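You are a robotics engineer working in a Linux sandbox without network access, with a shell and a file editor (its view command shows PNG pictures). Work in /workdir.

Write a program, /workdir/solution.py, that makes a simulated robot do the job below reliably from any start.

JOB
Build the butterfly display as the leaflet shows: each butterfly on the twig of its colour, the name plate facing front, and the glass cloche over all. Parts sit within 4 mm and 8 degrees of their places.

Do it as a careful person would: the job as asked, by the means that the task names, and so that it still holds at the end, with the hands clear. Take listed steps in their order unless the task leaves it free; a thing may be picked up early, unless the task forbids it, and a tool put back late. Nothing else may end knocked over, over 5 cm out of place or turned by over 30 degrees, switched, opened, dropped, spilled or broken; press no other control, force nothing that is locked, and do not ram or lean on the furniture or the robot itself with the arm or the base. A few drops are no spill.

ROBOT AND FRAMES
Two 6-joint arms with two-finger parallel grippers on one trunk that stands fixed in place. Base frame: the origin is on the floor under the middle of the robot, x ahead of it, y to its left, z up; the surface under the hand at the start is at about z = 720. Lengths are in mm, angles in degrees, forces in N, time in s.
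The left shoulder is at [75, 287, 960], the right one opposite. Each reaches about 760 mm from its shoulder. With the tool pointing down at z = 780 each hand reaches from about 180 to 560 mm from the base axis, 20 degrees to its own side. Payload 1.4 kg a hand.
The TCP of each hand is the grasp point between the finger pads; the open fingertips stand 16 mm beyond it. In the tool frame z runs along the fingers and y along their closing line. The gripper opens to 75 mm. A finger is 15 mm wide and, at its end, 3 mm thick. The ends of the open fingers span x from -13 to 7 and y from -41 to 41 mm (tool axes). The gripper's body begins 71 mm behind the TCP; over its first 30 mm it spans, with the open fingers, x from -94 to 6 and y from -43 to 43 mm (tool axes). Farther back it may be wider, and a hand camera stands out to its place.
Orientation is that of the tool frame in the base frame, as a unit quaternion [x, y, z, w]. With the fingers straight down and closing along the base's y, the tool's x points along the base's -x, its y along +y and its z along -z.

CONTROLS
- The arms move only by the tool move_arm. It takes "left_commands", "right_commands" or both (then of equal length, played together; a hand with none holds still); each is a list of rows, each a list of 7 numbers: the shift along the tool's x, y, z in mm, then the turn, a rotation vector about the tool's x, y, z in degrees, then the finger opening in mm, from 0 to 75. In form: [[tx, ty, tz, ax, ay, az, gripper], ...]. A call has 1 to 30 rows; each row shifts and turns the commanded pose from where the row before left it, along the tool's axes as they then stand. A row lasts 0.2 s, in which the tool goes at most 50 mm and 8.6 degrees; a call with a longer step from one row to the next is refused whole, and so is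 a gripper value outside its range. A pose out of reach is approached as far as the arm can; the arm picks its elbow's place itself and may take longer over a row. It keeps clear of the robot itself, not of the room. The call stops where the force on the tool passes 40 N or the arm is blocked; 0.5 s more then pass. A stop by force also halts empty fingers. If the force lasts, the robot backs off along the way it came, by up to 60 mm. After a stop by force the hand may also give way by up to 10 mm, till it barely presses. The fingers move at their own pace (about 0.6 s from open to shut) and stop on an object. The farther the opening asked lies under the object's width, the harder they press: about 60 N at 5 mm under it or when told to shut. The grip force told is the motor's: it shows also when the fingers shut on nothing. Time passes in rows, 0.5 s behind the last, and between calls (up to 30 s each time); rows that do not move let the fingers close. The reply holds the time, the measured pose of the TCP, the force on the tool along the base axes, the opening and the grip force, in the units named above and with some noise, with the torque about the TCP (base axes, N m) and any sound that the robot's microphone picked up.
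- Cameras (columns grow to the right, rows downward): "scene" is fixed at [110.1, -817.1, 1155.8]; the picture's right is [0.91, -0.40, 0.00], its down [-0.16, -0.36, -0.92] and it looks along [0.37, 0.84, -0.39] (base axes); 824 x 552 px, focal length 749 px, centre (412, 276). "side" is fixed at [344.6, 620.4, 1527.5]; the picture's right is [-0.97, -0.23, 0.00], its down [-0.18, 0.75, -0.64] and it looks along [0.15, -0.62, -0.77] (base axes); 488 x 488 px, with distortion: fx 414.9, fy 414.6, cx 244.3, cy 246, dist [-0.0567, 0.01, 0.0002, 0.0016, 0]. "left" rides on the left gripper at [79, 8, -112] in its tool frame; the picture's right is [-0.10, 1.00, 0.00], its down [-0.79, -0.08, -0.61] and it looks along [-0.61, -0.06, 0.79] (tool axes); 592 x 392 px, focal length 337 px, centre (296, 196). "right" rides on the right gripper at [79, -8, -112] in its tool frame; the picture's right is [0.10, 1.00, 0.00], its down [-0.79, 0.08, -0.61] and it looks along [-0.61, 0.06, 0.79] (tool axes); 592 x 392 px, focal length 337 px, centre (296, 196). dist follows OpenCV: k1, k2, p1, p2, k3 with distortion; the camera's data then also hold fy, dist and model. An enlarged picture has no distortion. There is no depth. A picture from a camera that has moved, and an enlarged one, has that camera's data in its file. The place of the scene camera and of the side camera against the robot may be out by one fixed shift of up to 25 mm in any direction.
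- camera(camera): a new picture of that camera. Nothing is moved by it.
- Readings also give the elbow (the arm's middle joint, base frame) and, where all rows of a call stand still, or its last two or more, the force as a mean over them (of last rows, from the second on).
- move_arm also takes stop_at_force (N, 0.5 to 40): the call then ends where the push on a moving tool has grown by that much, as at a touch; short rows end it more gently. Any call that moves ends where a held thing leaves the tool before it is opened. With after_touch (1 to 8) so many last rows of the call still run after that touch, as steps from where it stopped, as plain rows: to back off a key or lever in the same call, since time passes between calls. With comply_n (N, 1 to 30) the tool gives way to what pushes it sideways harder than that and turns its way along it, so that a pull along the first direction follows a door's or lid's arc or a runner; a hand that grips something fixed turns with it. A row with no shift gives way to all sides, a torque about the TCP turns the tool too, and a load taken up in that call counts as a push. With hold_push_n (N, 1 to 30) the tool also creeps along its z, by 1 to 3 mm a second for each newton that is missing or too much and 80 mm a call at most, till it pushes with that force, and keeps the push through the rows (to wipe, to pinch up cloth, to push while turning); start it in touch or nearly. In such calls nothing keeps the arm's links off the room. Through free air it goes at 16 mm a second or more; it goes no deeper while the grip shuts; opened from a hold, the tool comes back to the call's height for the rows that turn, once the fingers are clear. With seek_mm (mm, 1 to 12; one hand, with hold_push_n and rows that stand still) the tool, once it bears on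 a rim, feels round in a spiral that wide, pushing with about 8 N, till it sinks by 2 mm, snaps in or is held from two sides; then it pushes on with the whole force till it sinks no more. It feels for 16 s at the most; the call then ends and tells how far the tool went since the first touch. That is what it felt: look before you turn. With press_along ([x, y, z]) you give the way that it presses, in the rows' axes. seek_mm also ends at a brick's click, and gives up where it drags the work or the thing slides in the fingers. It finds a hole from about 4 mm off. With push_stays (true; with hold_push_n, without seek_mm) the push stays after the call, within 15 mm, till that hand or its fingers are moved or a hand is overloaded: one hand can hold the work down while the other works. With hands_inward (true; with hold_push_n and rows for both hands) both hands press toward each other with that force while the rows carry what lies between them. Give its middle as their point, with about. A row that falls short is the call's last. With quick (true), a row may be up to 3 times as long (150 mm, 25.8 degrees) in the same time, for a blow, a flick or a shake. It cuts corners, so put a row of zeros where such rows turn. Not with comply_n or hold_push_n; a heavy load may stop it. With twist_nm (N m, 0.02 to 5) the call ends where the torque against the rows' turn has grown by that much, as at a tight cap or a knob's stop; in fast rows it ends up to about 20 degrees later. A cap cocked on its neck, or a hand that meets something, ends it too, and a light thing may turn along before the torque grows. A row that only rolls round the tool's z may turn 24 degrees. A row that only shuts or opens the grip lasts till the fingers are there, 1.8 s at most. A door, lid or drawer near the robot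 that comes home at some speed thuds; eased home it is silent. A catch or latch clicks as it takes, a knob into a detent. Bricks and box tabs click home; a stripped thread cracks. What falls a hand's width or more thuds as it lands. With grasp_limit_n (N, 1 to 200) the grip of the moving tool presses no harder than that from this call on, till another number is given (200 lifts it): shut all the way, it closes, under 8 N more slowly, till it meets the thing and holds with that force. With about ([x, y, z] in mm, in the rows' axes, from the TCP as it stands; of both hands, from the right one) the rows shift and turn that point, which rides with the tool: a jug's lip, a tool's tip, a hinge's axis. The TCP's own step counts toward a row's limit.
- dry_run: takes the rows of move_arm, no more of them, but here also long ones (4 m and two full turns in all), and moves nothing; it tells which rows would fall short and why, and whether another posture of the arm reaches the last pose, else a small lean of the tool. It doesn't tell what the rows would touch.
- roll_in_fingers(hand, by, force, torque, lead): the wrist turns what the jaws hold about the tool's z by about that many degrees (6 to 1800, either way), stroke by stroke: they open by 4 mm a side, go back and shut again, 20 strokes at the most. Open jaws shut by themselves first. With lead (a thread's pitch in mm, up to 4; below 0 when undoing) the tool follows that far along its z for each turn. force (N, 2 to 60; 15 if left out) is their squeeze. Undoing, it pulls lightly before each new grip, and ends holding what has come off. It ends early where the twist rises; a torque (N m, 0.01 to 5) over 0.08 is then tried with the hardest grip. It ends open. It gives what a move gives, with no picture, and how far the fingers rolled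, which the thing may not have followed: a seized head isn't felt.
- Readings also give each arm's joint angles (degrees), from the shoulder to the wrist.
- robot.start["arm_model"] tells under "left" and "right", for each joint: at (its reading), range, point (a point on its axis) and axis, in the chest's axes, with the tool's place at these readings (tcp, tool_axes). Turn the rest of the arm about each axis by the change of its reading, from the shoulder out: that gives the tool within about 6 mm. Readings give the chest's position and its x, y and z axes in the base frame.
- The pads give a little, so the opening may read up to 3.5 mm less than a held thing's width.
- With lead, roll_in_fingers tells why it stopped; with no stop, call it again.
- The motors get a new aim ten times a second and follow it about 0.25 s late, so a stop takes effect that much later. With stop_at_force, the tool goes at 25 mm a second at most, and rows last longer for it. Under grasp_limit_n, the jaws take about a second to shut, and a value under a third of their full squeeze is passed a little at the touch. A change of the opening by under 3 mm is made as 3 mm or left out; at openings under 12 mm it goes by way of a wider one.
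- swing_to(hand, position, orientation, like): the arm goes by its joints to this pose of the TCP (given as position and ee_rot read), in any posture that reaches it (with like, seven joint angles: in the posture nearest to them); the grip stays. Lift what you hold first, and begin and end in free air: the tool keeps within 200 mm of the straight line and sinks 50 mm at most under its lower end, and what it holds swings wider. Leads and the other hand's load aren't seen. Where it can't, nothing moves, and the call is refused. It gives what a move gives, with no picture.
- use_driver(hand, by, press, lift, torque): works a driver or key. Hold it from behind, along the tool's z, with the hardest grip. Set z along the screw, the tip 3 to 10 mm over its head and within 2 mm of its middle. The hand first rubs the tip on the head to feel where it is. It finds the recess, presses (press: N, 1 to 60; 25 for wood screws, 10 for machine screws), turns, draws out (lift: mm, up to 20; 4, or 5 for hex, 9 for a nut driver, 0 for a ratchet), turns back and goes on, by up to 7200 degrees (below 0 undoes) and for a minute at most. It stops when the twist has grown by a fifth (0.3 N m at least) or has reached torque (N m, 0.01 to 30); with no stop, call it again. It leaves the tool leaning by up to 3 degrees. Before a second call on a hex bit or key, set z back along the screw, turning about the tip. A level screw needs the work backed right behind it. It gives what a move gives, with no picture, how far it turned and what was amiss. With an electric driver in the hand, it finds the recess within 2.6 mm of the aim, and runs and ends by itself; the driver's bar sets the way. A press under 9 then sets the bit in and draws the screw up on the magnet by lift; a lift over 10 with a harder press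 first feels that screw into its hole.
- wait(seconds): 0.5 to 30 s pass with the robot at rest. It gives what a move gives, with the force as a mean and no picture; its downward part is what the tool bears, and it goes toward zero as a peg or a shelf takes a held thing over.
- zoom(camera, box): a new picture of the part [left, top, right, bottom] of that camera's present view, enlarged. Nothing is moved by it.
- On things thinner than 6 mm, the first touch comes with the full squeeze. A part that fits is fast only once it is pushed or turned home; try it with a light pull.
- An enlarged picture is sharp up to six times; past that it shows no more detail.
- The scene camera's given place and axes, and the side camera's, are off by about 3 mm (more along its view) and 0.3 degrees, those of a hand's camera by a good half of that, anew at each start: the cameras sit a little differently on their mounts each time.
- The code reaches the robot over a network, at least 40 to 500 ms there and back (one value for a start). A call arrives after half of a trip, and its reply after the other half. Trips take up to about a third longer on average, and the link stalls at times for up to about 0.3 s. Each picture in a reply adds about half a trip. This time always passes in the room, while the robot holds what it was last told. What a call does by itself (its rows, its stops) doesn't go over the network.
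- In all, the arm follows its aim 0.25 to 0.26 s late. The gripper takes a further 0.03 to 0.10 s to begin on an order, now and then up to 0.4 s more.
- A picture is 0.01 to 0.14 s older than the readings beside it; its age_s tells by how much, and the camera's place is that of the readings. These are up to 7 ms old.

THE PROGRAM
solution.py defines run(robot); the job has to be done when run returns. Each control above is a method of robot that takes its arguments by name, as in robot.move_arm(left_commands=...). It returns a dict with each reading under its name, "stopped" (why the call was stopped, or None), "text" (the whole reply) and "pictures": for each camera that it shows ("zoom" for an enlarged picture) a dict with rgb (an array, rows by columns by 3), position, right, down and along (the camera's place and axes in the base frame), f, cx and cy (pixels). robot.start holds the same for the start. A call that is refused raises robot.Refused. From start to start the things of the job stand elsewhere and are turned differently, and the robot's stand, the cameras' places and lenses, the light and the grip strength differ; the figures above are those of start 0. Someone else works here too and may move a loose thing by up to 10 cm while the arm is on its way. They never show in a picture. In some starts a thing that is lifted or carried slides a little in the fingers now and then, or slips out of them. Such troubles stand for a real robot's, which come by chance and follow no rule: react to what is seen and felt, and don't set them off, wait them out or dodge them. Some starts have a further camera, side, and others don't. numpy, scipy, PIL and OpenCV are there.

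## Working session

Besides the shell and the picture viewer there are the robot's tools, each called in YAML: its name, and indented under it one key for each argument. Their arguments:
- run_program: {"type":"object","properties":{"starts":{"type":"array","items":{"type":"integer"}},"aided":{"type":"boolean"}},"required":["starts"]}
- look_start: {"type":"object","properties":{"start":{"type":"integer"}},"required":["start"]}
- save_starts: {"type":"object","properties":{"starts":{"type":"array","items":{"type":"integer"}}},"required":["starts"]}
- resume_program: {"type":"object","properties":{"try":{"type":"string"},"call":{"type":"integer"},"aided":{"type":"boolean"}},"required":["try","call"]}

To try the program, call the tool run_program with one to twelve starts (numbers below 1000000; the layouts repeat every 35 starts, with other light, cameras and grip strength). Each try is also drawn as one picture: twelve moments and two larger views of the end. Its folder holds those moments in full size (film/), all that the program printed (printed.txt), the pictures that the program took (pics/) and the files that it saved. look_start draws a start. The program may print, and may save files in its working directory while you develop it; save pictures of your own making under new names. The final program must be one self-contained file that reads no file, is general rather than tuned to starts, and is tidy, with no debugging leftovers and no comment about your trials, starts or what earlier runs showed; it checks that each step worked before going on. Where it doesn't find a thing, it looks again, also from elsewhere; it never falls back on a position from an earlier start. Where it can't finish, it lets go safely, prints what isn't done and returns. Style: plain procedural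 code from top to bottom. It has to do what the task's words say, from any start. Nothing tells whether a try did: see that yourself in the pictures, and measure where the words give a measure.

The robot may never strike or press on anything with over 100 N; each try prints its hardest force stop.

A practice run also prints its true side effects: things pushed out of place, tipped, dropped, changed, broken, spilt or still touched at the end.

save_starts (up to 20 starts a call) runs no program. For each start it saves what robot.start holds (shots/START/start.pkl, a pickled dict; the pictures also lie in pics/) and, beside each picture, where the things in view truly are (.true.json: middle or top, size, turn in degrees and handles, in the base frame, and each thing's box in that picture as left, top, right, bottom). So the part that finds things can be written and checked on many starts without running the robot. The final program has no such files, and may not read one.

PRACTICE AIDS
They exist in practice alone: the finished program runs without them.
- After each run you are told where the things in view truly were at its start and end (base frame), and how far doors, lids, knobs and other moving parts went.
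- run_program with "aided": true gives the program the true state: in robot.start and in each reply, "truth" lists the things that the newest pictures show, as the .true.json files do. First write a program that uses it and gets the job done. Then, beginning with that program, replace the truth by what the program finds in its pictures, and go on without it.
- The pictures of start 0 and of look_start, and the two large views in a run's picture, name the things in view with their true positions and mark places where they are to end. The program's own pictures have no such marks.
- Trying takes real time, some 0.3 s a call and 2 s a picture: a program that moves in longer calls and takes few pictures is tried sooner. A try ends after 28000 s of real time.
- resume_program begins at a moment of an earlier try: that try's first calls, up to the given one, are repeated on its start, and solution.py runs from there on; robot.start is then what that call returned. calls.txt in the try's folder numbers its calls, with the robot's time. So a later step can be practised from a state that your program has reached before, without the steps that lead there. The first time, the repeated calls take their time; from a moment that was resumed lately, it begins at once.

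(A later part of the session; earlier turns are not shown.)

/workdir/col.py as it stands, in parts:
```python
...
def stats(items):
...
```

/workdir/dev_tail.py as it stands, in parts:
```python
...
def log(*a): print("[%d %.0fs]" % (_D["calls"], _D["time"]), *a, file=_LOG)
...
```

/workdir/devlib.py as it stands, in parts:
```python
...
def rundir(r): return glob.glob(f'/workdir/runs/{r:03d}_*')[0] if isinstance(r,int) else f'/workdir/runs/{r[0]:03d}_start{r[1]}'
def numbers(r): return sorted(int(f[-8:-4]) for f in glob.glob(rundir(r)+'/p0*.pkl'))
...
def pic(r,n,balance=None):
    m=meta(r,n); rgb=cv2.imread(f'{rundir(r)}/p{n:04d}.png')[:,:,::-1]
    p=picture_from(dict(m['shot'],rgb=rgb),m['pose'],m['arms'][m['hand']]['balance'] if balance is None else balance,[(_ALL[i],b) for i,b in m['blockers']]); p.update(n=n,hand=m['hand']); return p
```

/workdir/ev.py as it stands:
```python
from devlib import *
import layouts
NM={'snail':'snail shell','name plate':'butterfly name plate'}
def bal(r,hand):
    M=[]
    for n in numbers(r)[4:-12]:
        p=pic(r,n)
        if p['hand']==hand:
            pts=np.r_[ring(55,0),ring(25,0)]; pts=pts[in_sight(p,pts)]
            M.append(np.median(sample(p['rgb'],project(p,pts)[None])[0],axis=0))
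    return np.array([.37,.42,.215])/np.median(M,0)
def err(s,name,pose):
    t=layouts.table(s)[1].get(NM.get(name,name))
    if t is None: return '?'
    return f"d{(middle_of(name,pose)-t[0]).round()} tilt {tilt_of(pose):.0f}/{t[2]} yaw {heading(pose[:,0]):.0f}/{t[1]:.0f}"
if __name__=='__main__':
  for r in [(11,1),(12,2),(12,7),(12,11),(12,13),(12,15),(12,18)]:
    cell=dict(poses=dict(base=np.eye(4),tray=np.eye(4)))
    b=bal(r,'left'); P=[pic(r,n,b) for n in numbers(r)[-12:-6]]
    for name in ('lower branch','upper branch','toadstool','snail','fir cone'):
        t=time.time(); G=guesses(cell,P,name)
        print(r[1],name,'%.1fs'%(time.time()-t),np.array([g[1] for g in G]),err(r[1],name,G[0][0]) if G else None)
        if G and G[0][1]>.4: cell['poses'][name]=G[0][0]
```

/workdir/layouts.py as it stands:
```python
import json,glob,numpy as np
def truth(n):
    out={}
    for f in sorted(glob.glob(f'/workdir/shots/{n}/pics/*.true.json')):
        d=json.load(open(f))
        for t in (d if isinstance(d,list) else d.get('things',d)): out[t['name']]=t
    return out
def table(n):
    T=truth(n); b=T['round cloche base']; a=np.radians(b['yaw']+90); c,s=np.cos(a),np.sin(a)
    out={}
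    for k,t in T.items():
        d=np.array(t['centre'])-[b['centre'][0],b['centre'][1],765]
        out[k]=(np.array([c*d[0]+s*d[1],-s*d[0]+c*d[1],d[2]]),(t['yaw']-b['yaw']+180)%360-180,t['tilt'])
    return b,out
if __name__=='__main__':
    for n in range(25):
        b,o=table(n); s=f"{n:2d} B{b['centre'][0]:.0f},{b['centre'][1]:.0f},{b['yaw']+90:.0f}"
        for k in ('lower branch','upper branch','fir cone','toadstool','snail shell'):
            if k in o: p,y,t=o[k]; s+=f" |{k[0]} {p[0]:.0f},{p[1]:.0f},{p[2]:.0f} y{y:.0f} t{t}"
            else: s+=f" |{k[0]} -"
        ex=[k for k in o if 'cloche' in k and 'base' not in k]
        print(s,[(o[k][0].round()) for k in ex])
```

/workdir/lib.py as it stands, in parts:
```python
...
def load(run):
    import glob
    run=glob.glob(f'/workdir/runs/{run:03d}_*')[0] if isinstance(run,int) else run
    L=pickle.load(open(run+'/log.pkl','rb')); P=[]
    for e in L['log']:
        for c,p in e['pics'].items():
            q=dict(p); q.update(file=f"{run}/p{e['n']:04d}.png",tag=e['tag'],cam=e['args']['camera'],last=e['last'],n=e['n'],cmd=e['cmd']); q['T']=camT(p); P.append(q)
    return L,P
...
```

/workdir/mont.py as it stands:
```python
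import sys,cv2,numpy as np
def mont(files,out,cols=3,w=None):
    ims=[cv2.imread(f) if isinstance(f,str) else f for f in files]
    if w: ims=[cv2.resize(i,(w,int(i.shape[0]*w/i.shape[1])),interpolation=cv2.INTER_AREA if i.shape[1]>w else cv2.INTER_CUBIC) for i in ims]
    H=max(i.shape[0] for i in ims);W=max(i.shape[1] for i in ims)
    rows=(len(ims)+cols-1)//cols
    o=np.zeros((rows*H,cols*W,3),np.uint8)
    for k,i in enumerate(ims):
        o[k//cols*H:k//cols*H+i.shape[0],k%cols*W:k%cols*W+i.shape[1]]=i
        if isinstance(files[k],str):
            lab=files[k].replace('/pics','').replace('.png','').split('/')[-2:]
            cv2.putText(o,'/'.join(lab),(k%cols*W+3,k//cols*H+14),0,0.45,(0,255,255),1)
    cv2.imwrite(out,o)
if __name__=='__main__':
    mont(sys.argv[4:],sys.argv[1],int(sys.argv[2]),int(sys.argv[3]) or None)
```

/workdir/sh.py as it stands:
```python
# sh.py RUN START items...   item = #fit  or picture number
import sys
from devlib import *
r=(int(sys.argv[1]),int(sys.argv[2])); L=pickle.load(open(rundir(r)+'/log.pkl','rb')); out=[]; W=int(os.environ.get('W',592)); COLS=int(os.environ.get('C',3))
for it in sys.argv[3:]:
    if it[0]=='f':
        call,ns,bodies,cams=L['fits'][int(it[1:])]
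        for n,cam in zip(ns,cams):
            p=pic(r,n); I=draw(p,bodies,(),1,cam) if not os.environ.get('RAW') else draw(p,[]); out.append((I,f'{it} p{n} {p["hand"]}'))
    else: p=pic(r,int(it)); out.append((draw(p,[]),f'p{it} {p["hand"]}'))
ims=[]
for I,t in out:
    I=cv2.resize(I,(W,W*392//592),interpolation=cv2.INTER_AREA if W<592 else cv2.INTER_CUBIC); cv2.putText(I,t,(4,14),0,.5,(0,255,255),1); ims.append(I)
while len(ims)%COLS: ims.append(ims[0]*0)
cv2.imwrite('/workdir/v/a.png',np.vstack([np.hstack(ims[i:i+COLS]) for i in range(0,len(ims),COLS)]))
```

run_program:
  starts: [0,7]

```text
start 0: the program ran to its end; ended at 396 s after 263 calls; force stops 0; side effects: none; picture: runs/015_start0/film.png
truly, at the start (base frame, mm): round cloche base middle [496.0, -50.0, 747.0], turned -90.0 degrees; lower branch middle [428.0, 141.0, 765.0], turned -90.0 degrees; blue butterfly middle [474.0, -310.0, 763.0], turned -90.0 degrees; orange butterfly middle [549.0, -340.0, 763.0], turned -90.0 degrees; white butterfly middle [399.0, -354.0, 763.0], turned -90.0 degrees; green butterfly middle [550.0, -190.0, 763.0], turned -90.0 degrees; upper branch middle [336.0, 126.0, 764.0], turned -72.0 degrees; yellow butterfly middle [399.0, -429.0, 763.0], turned -90.0 degrees; red butterfly middle [550.0, -265.0, 763.0], turned -90.0 degrees; pink butterfly middle [399.0, -279.0, 763.0], turned -90.0 degrees; teal butterfly middle [474.0, -385.0, 763.0], turned -90.0 degrees; purple butterfly middle [475.0, -235.0, 763.0], turned -90.0 degrees; snail shell middle [435.0, 267.0, 744.0], turned -57.0 degrees; toadstool middle [363.0, 394.0, 750.0], turned -180.0 degrees; fir cone middle [348.0, 285.0, 751.0], turned 143.0 degrees; butterfly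 name plate middle [356.0, -49.0, 748.0], turned -90.0 degrees
truly, at the end (base frame, mm): round cloche base middle [496.0, -50.0, 747.0], turned -90.0 degrees; lower branch middle [428.0, 141.0, 765.0], turned -90.0 degrees; blue butterfly middle [474.0, -310.0, 763.0], turned -90.0 degrees; orange butterfly middle [549.0, -340.0, 763.0], turned -90.0 degrees; white butterfly middle [399.0, -354.0, 763.0], turned -90.0 degrees; green butterfly middle [550.0, -190.0, 763.0], turned -90.0 degrees; upper branch middle [336.0, 126.0, 764.0], turned -72.0 degrees; yellow butterfly middle [399.0, -429.0, 763.0], turned -90.0 degrees; red butterfly middle [550.0, -265.0, 763.0], turned -90.0 degrees; pink butterfly middle [399.0, -279.0, 763.0], turned -90.0 degrees; teal butterfly middle [474.0, -385.0, 763.0], turned -90.0 degrees; purple butterfly middle [475.0, -235.0, 763.0], turned -90.0 degrees; snail shell middle [462.0, -50.0, 773.0], turned -87.0 degrees; toadstool middle [462.0, -7.0, 778.0], turned -2.0 degrees; fir cone middle [462.0, -92.0, 779.0], turned -139.0 degrees; butterfly name plate middle [356.0, -49.0, 748.0], turned -90.0 degrees
<run_path>.Trouble: the right hand finds no place to look from
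calls 263 robot time 396 real 428

start 7: the program ran to its end; ended at 188 s after 92 calls; force stops 0; side effects: none; picture: runs/015_start7/film.png
truly, at the start (base frame, mm): round cloche base middle [419.0, -159.0, 747.0], turned -90.0 degrees; lower branch middle [350.0, 31.0, 765.0], turned -90.0 degrees; blue butterfly middle [400.0, -419.0, 763.0], turned -90.0 degrees; orange butterfly middle [476.0, -449.0, 763.0], turned -90.0 degrees; white butterfly middle [326.0, -464.0, 763.0], turned -90.0 degrees; green butterfly middle [475.0, -299.0, 763.0], turned -90.0 degrees; upper branch middle [439.0, 47.0, 764.0], turned 122.0 degrees; yellow butterfly middle [326.0, -539.0, 763.0], turned -90.0 degrees; red butterfly middle [475.0, -374.0, 763.0], turned -90.0 degrees; pink butterfly middle [325.0, -389.0, 763.0], turned -90.0 degrees; teal butterfly middle [401.0, -494.0, 763.0], turned -90.0 degrees; purple butterfly middle [400.0, -344.0, 763.0], turned -90.0 degrees; snail shell middle [342.0, 322.0, 735.0], turned -71.0 degrees; toadstool middle [280.0, 246.0, 750.0], turned -147.0 degrees; fir cone middle [275.0, 128.0, 751.0], turned -44.0 degrees; butterfly name plate middle [279.0, -159.0, 748.0], turned -90.0 degrees
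truly, at the end (base frame, mm): round cloche base middle [419.0, -159.0, 747.0], turned -90.0 degrees; lower branch middle [350.0, 31.0, 765.0], turned -90.0 degrees; blue butterfly middle [400.0, -419.0, 763.0], turned -90.0 degrees; orange butterfly middle [476.0, -449.0, 763.0], turned -90.0 degrees; white butterfly middle [326.0, -464.0, 763.0], turned -90.0 degrees; green butterfly middle [475.0, -299.0, 763.0], turned -90.0 degrees; upper branch middle [439.0, 47.0, 764.0], turned 122.0 degrees; yellow butterfly middle [326.0, -539.0, 763.0], turned -90.0 degrees; red butterfly middle [475.0, -374.0, 763.0], turned -90.0 degrees; pink butterfly middle [325.0, -389.0, 763.0], turned -90.0 degrees; teal butterfly middle [401.0, -494.0, 763.0], turned -90.0 degrees; purple butterfly middle [400.0, -344.0, 763.0], turned -90.0 degrees; snail shell middle [342.0, 322.0, 735.0], turned -71.0 degrees; toadstool middle [280.0, 246.0, 750.0], turned -147.0 degrees; fir cone middle [275.0, 128.0, 751.0], turned -44.0 degrees; butterfly name plate middle [279.0, -159.0, 748.0], turned -90.0 degrees
<run_path>.Trouble: no grip reaches both the part and its seat
calls 92 robot time 187 real 196
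```

```bash
cd /workdir && cat > lg.sh <<'E'
# lg.sh RUN START FROMPATTERN
sed -n "/${3:-calibrate}/,\$p" runs/$(printf %03d $1)_start$2/log.txt | grep -v "^  \|^Trace" | sed 's/np.float64//g; s/array//g; s/  */ /g; s/\([0-9]\.[0-9][0-9]\)[0-9]*/\1/g; s/\[ /[/g; s/ \]/]/g; s/ butterfly//g; s/ ([0-9.]*s)$//' | cut -c1-${W:-190}
E
chmod +x lg.sh; ./lg.sh 15 0 "===== name plate"; ./lg.sh 15 7 | tail -22
```

```text
[263 396s] ===== name plate
[263 396s] Traceback (most recent call last):
<run_path>.Trouble: the right hand finds no place to look from

[58 96s] calibrate ('left', ([2.9 , -0.61, -0.23, -2.92, -2.65, -1.87]), ([-445.56, 178.37, -764.05, 0.58, 0.19, -2.52]), ([1.48, -0.83, -1.75, 0.09, 0.11, -0.02]))
[88 155s] guesses lower branch [0.7 0.7 0.2 0.18] (([-69., 190., -0.]), 'tilt 0')
[88 155s] guesses upper branch [0.74 0.72 0.2 0.13] (([22., 206., -3.]), 'tilt 0')
[88 155s] guesses name plate [0.78] (([-139., -1., -18.]), 'tilt 1')
[88 155s] guesses green [0.74 0.25 0.25 0.25] (([55., -140., -3.]), 'tilt 0')
[88 155s] guesses white [0.81 0.42 0.41 0.33] (([-95., -305., -3.]), 'tilt 0')
[88 155s] guesses orange [0.69 0.68 0.68 0.53 0.52 0.31 0.25 0.25] (([55., -290., -3.]), 'tilt 0')
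[88 155s] guesses blue [0.7 0.3 0.25 0.25] (([-20., -260., -4.]), 'tilt 0')
[88 155s] guesses purple [0.73 0.3 0.25 0.25] (([-20., -185., -3.]), 'tilt 0')
[88 155s] guesses teal [0.74 0.26 0.25 0.25] (([-19., -335., -3.]), 'tilt 0')
[88 155s] guesses pink [0.81 0.3 0.25 0.22] (([-95., -230., -3.]), 'tilt 0')
[88 155s] guesses red [0.7 0.3 0.27 0.24] (([56., -215., -4.]), 'tilt 0')
[88 155s] guesses yellow [0.74 0.3 0.25 0.24] (([-95., -380., -3.]), 'tilt 1')
[88 155s] guesses toadstool [0.51 0.5 0.46 0.27] (([59., -218., -9.]), 'tilt 15')
[88 155s] guesses snail [0.82 0.82 0.6 0.37] (([-74., 483., -28.]), 'tilt 5')
[88 155s] guesses fir cone [0.87 0.77 0. 0.] (([-143., 287., -14.]), 'tilt 168')
[88 155s] ===== fir cone
[92 187s] match #209 [90, 92] fir cone [-150. 289.1 12.2 45.3 161. 9.3] d[-3.8 -1.1 5.1 9.4 -4.5 4.1] r0.78 s[0.73]
[92 187s] plan TROUBLE no grip reaches both the part and its seat
[92 187s] Traceback (most recent call last):
<run_path>.Trouble: no grip reaches both the part and its seat
```

```bash
cd /workdir && python3 sh.py 15 7 $(python3 -c "
from devlib import *
print(*[n for n in numbers((15,7)) if 58<n<=75])") f209
```

```text
(no output)
```

View /workdir/v/a.png

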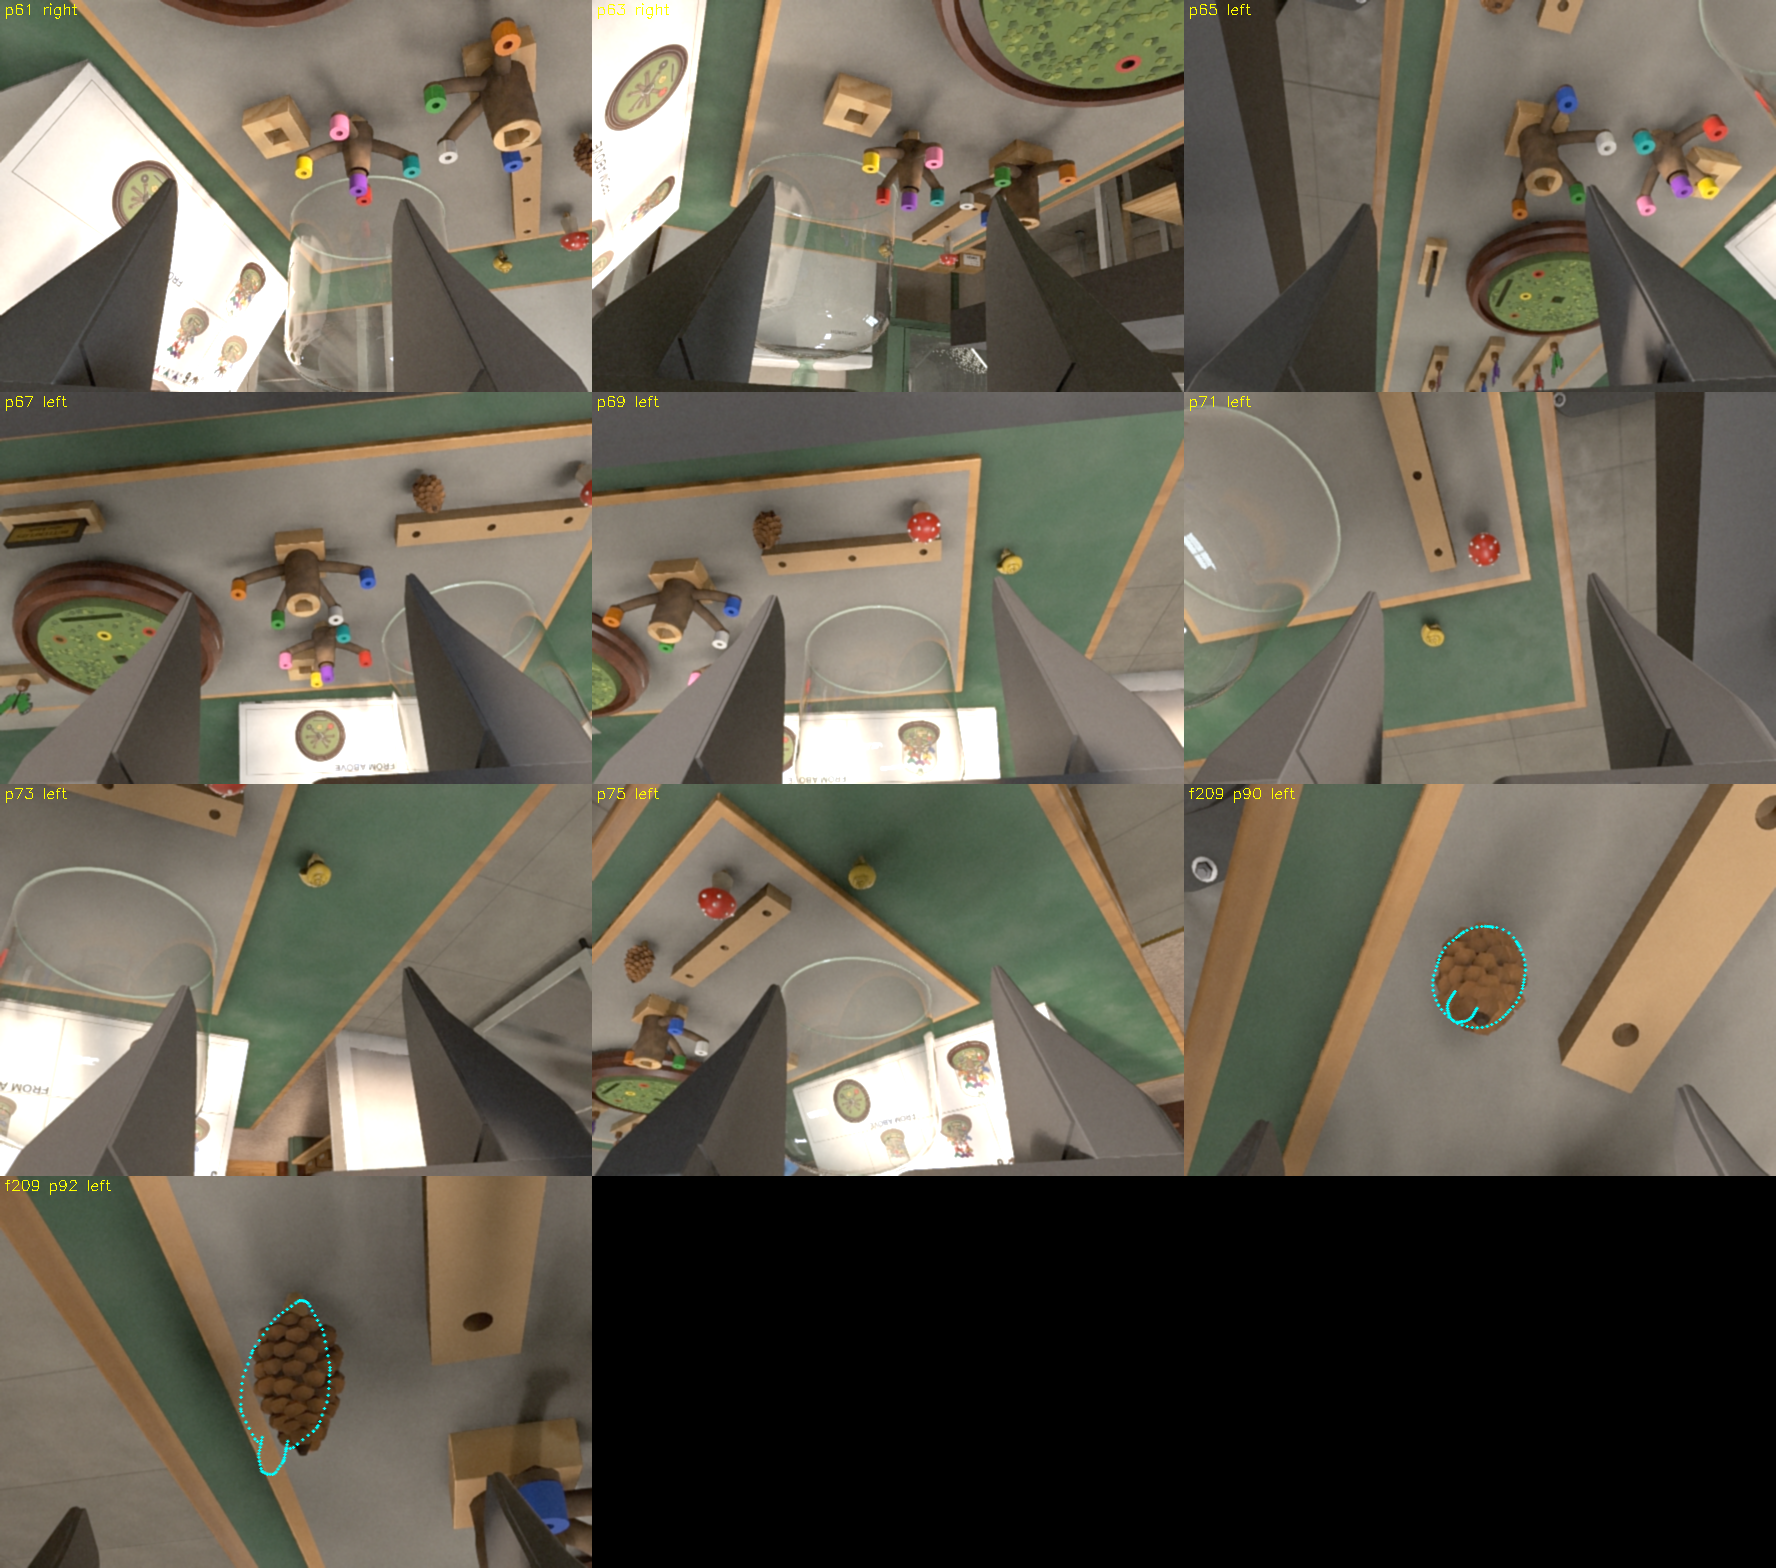

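```bash
cd /workdir && cat > t.py <<'E'
from col import *
from ev import bal
it=[]
for r in [(14,0),(15,0)]:
    L=pickle.load(open(rundir(r)+'/log.pkl','rb'))
    for call,ns,bodies,cams in L['fits']:
        if call>80 and bodies[0]['support']>.75 and len(ns)<3 and bodies[0]['name']!='base':
            for n,c in zip(ns,cams):
                p=pic(r,n); p['pose']=c; it.append((p,bodies[0]['name'],bodies[0]['pose'],[]))
for s,r in [(1,(11,1))]+[(s,(12,s)) for s in (2,7,11,13,15,18)]:
    P=pickle.load(open(f'v/cell{s}.pkl','rb'))['poses']; b=bal(r,'left')
    for n in numbers(r)[-12:-6]:
        p=pic(r,n,b)
        for name in ('lower branch','upper branch','toadstool','snail','fir cone','tray','base'): it.append((p,name,P[name],[]))
stats(it)
E
python3 t.py
```

```text
bark  52 H 25 29 32  S 0.36 0.46 0.58  V 0.22 0.29 0.43 (24, 8, 0.33, 0.62, 0.1, 0.55)
black name plate 8 H 26 31 32  S 0.46 0.71 0.75  V 0.06 0.13 0.18 (30, 180, 0, 1, 0, 0.2)
blue  30 H 223 225 235  S 0.54 0.69 0.76  V 0.33 0.58 0.73 (227, 16, 0.5, 1, 0.15, 1)
brown base 6 H 34 44 68  S 0.45 0.50 0.53  V 0.41 0.44 0.49 (22, 8, 0.53, 0.92, 0.08, 0.52)
brown fir cone 51 H 24 25 27  S 0.51 0.65 0.74  V 0.12 0.28 0.45 (22, 8, 0.53, 0.92, 0.08, 0.52)
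gold  6 H 40 40 40  S 0.62 0.65 0.71  V 0.27 0.30 0.39 (38, 7, 0.65, 1, 0.2, 0.85)
green  24 H 58 110 115  S 0.44 0.58 0.66  V 0.27 0.37 0.72 (115, 22, 0.45, 1, 0.15, 1)
mahogany  30 H 17 19 20  S 0.48 0.57 0.67  V 0.18 0.22 0.28 (12, 10, 0.4, 0.85, 0.08, 0.6)
moss  30 H 70 75 77  S 0.44 0.49 0.51  V 0.30 0.39 0.46 (76, 18, 0.4, 0.85, 0.15, 0.9)
olive  41 H 33 43 51  S 0.47 0.54 0.78  V 0.19 0.33 0.49 (42, 10, 0.45, 0.8, 0.12, 0.6)
orange  27 H 23 25 26  S 0.71 0.82 0.90  V 0.42 0.67 1.01 (24, 7, 0.78, 1, 0.33, 1)
pink  22 H 339 345 368  S 0.29 0.45 0.52  V 0.44 0.69 1.13 (340, 14, 0.25, 0.62, 0.3, 1)
purple  22 H 271 280 323  S 0.25 0.55 0.62  V 0.32 0.48 0.75 (273, 18, 0.38, 1, 0.12, 1)
red  68 H 4 6 15  S 0.43 0.78 0.87  V 0.28 0.54 0.79 (0, 8, 0.64, 1, 0.15, 1)
shell  51 H 39 43 48  S 0.65 0.73 0.76  V 0.24 0.57 1.07 (41, 7, 0.6, 0.95, 0.25, 1)
stem  33 H 27 34 48  S 0.20 0.27 0.40  V 0.32 0.44 0.73 (35, 25, 0.08, 0.42, 0.2, 1)
teal  26 H 162 174 177  S 0.35 0.69 0.78  V 0.21 0.42 0.67 (175, 20, 0.4, 1, 0.12, 1)
twig  63 H 25 28 32  S 0.35 0.45 0.51  V 0.23 0.31 0.46 (24, 8, 0.33, 0.62, 0.1, 0.55)
white  24 H 23 36 42  S 0.07 0.14 0.24  V 0.35 0.59 0.88 (30, 180, 0, 0.12, 0.35, 1)
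wood fir cone 40 H 24 32 80  S 0.42 0.56 0.63  V 0.20 0.30 0.46 (29, 7, 0.38, 0.75, 0.25, 1)
wood lower branch 20 H 28 31 41  S 0.45 0.52 0.65  V 0.35 0.50 0.64 (29, 7, 0.38, 0.75, 0.25, 1)
wood snail 38 H 31 35 78  S 0.43 0.51 0.68  V 0.21 0.33 0.43 (29, 7, 0.38, 0.75, 0.25, 1)
wood toadstool 18 H 27 34 76  S 0.21 0.51 0.61  V 0.22 0.32 0.57 (29, 7, 0.38, 0.75, 0.25, 1)
wood tray 42 H 29 32 35  S 0.27 0.48 0.51  V 0.47 0.55 0.66 (29, 7, 0.38, 0.75, 0.25, 1)
wood upper branch 26 H 27 32 34  S 0.21 0.49 0.61  V 0.24 0.30 0.63 (29, 7, 0.38, 0.75, 0.25, 1)
yellow  35 H 42 46 56  S 0.52 0.69 0.90  V 0.44 0.61 1.03 (46, 8, 0.68, 1, 0.25, 1)
```

```bash
cd /workdir && ls && wc -l src/*
```

```text
__pycache__
build.py
cal0.pkl
cal0.py
cal0w.pkl
col.py
dev_extra.py
dev_tail.py
devlib.py
ed.py
ed6.pkl
ed_.py
ev.py
kin.pkl
kin.py
kin2.py
layouts.py
lg.sh
lib.py
meas.py
mont.py
pics
pl.py
pl2.py
plan.py
runs
sfm.py
sfm6.pkl
sh.py
shots
solution.py
src
start0
t.py
t2.py
v
  196 src/a_geometry.py
  216 src/b_shapes.py
  266 src/c_vision.py
  194 src/d_motion.py
  144 src/e_looking.py
  180 src/f_finding.py
  164 src/g_planning.py
  143 src/h_handling.py
   29 src/z_main.py
 1532 total
```

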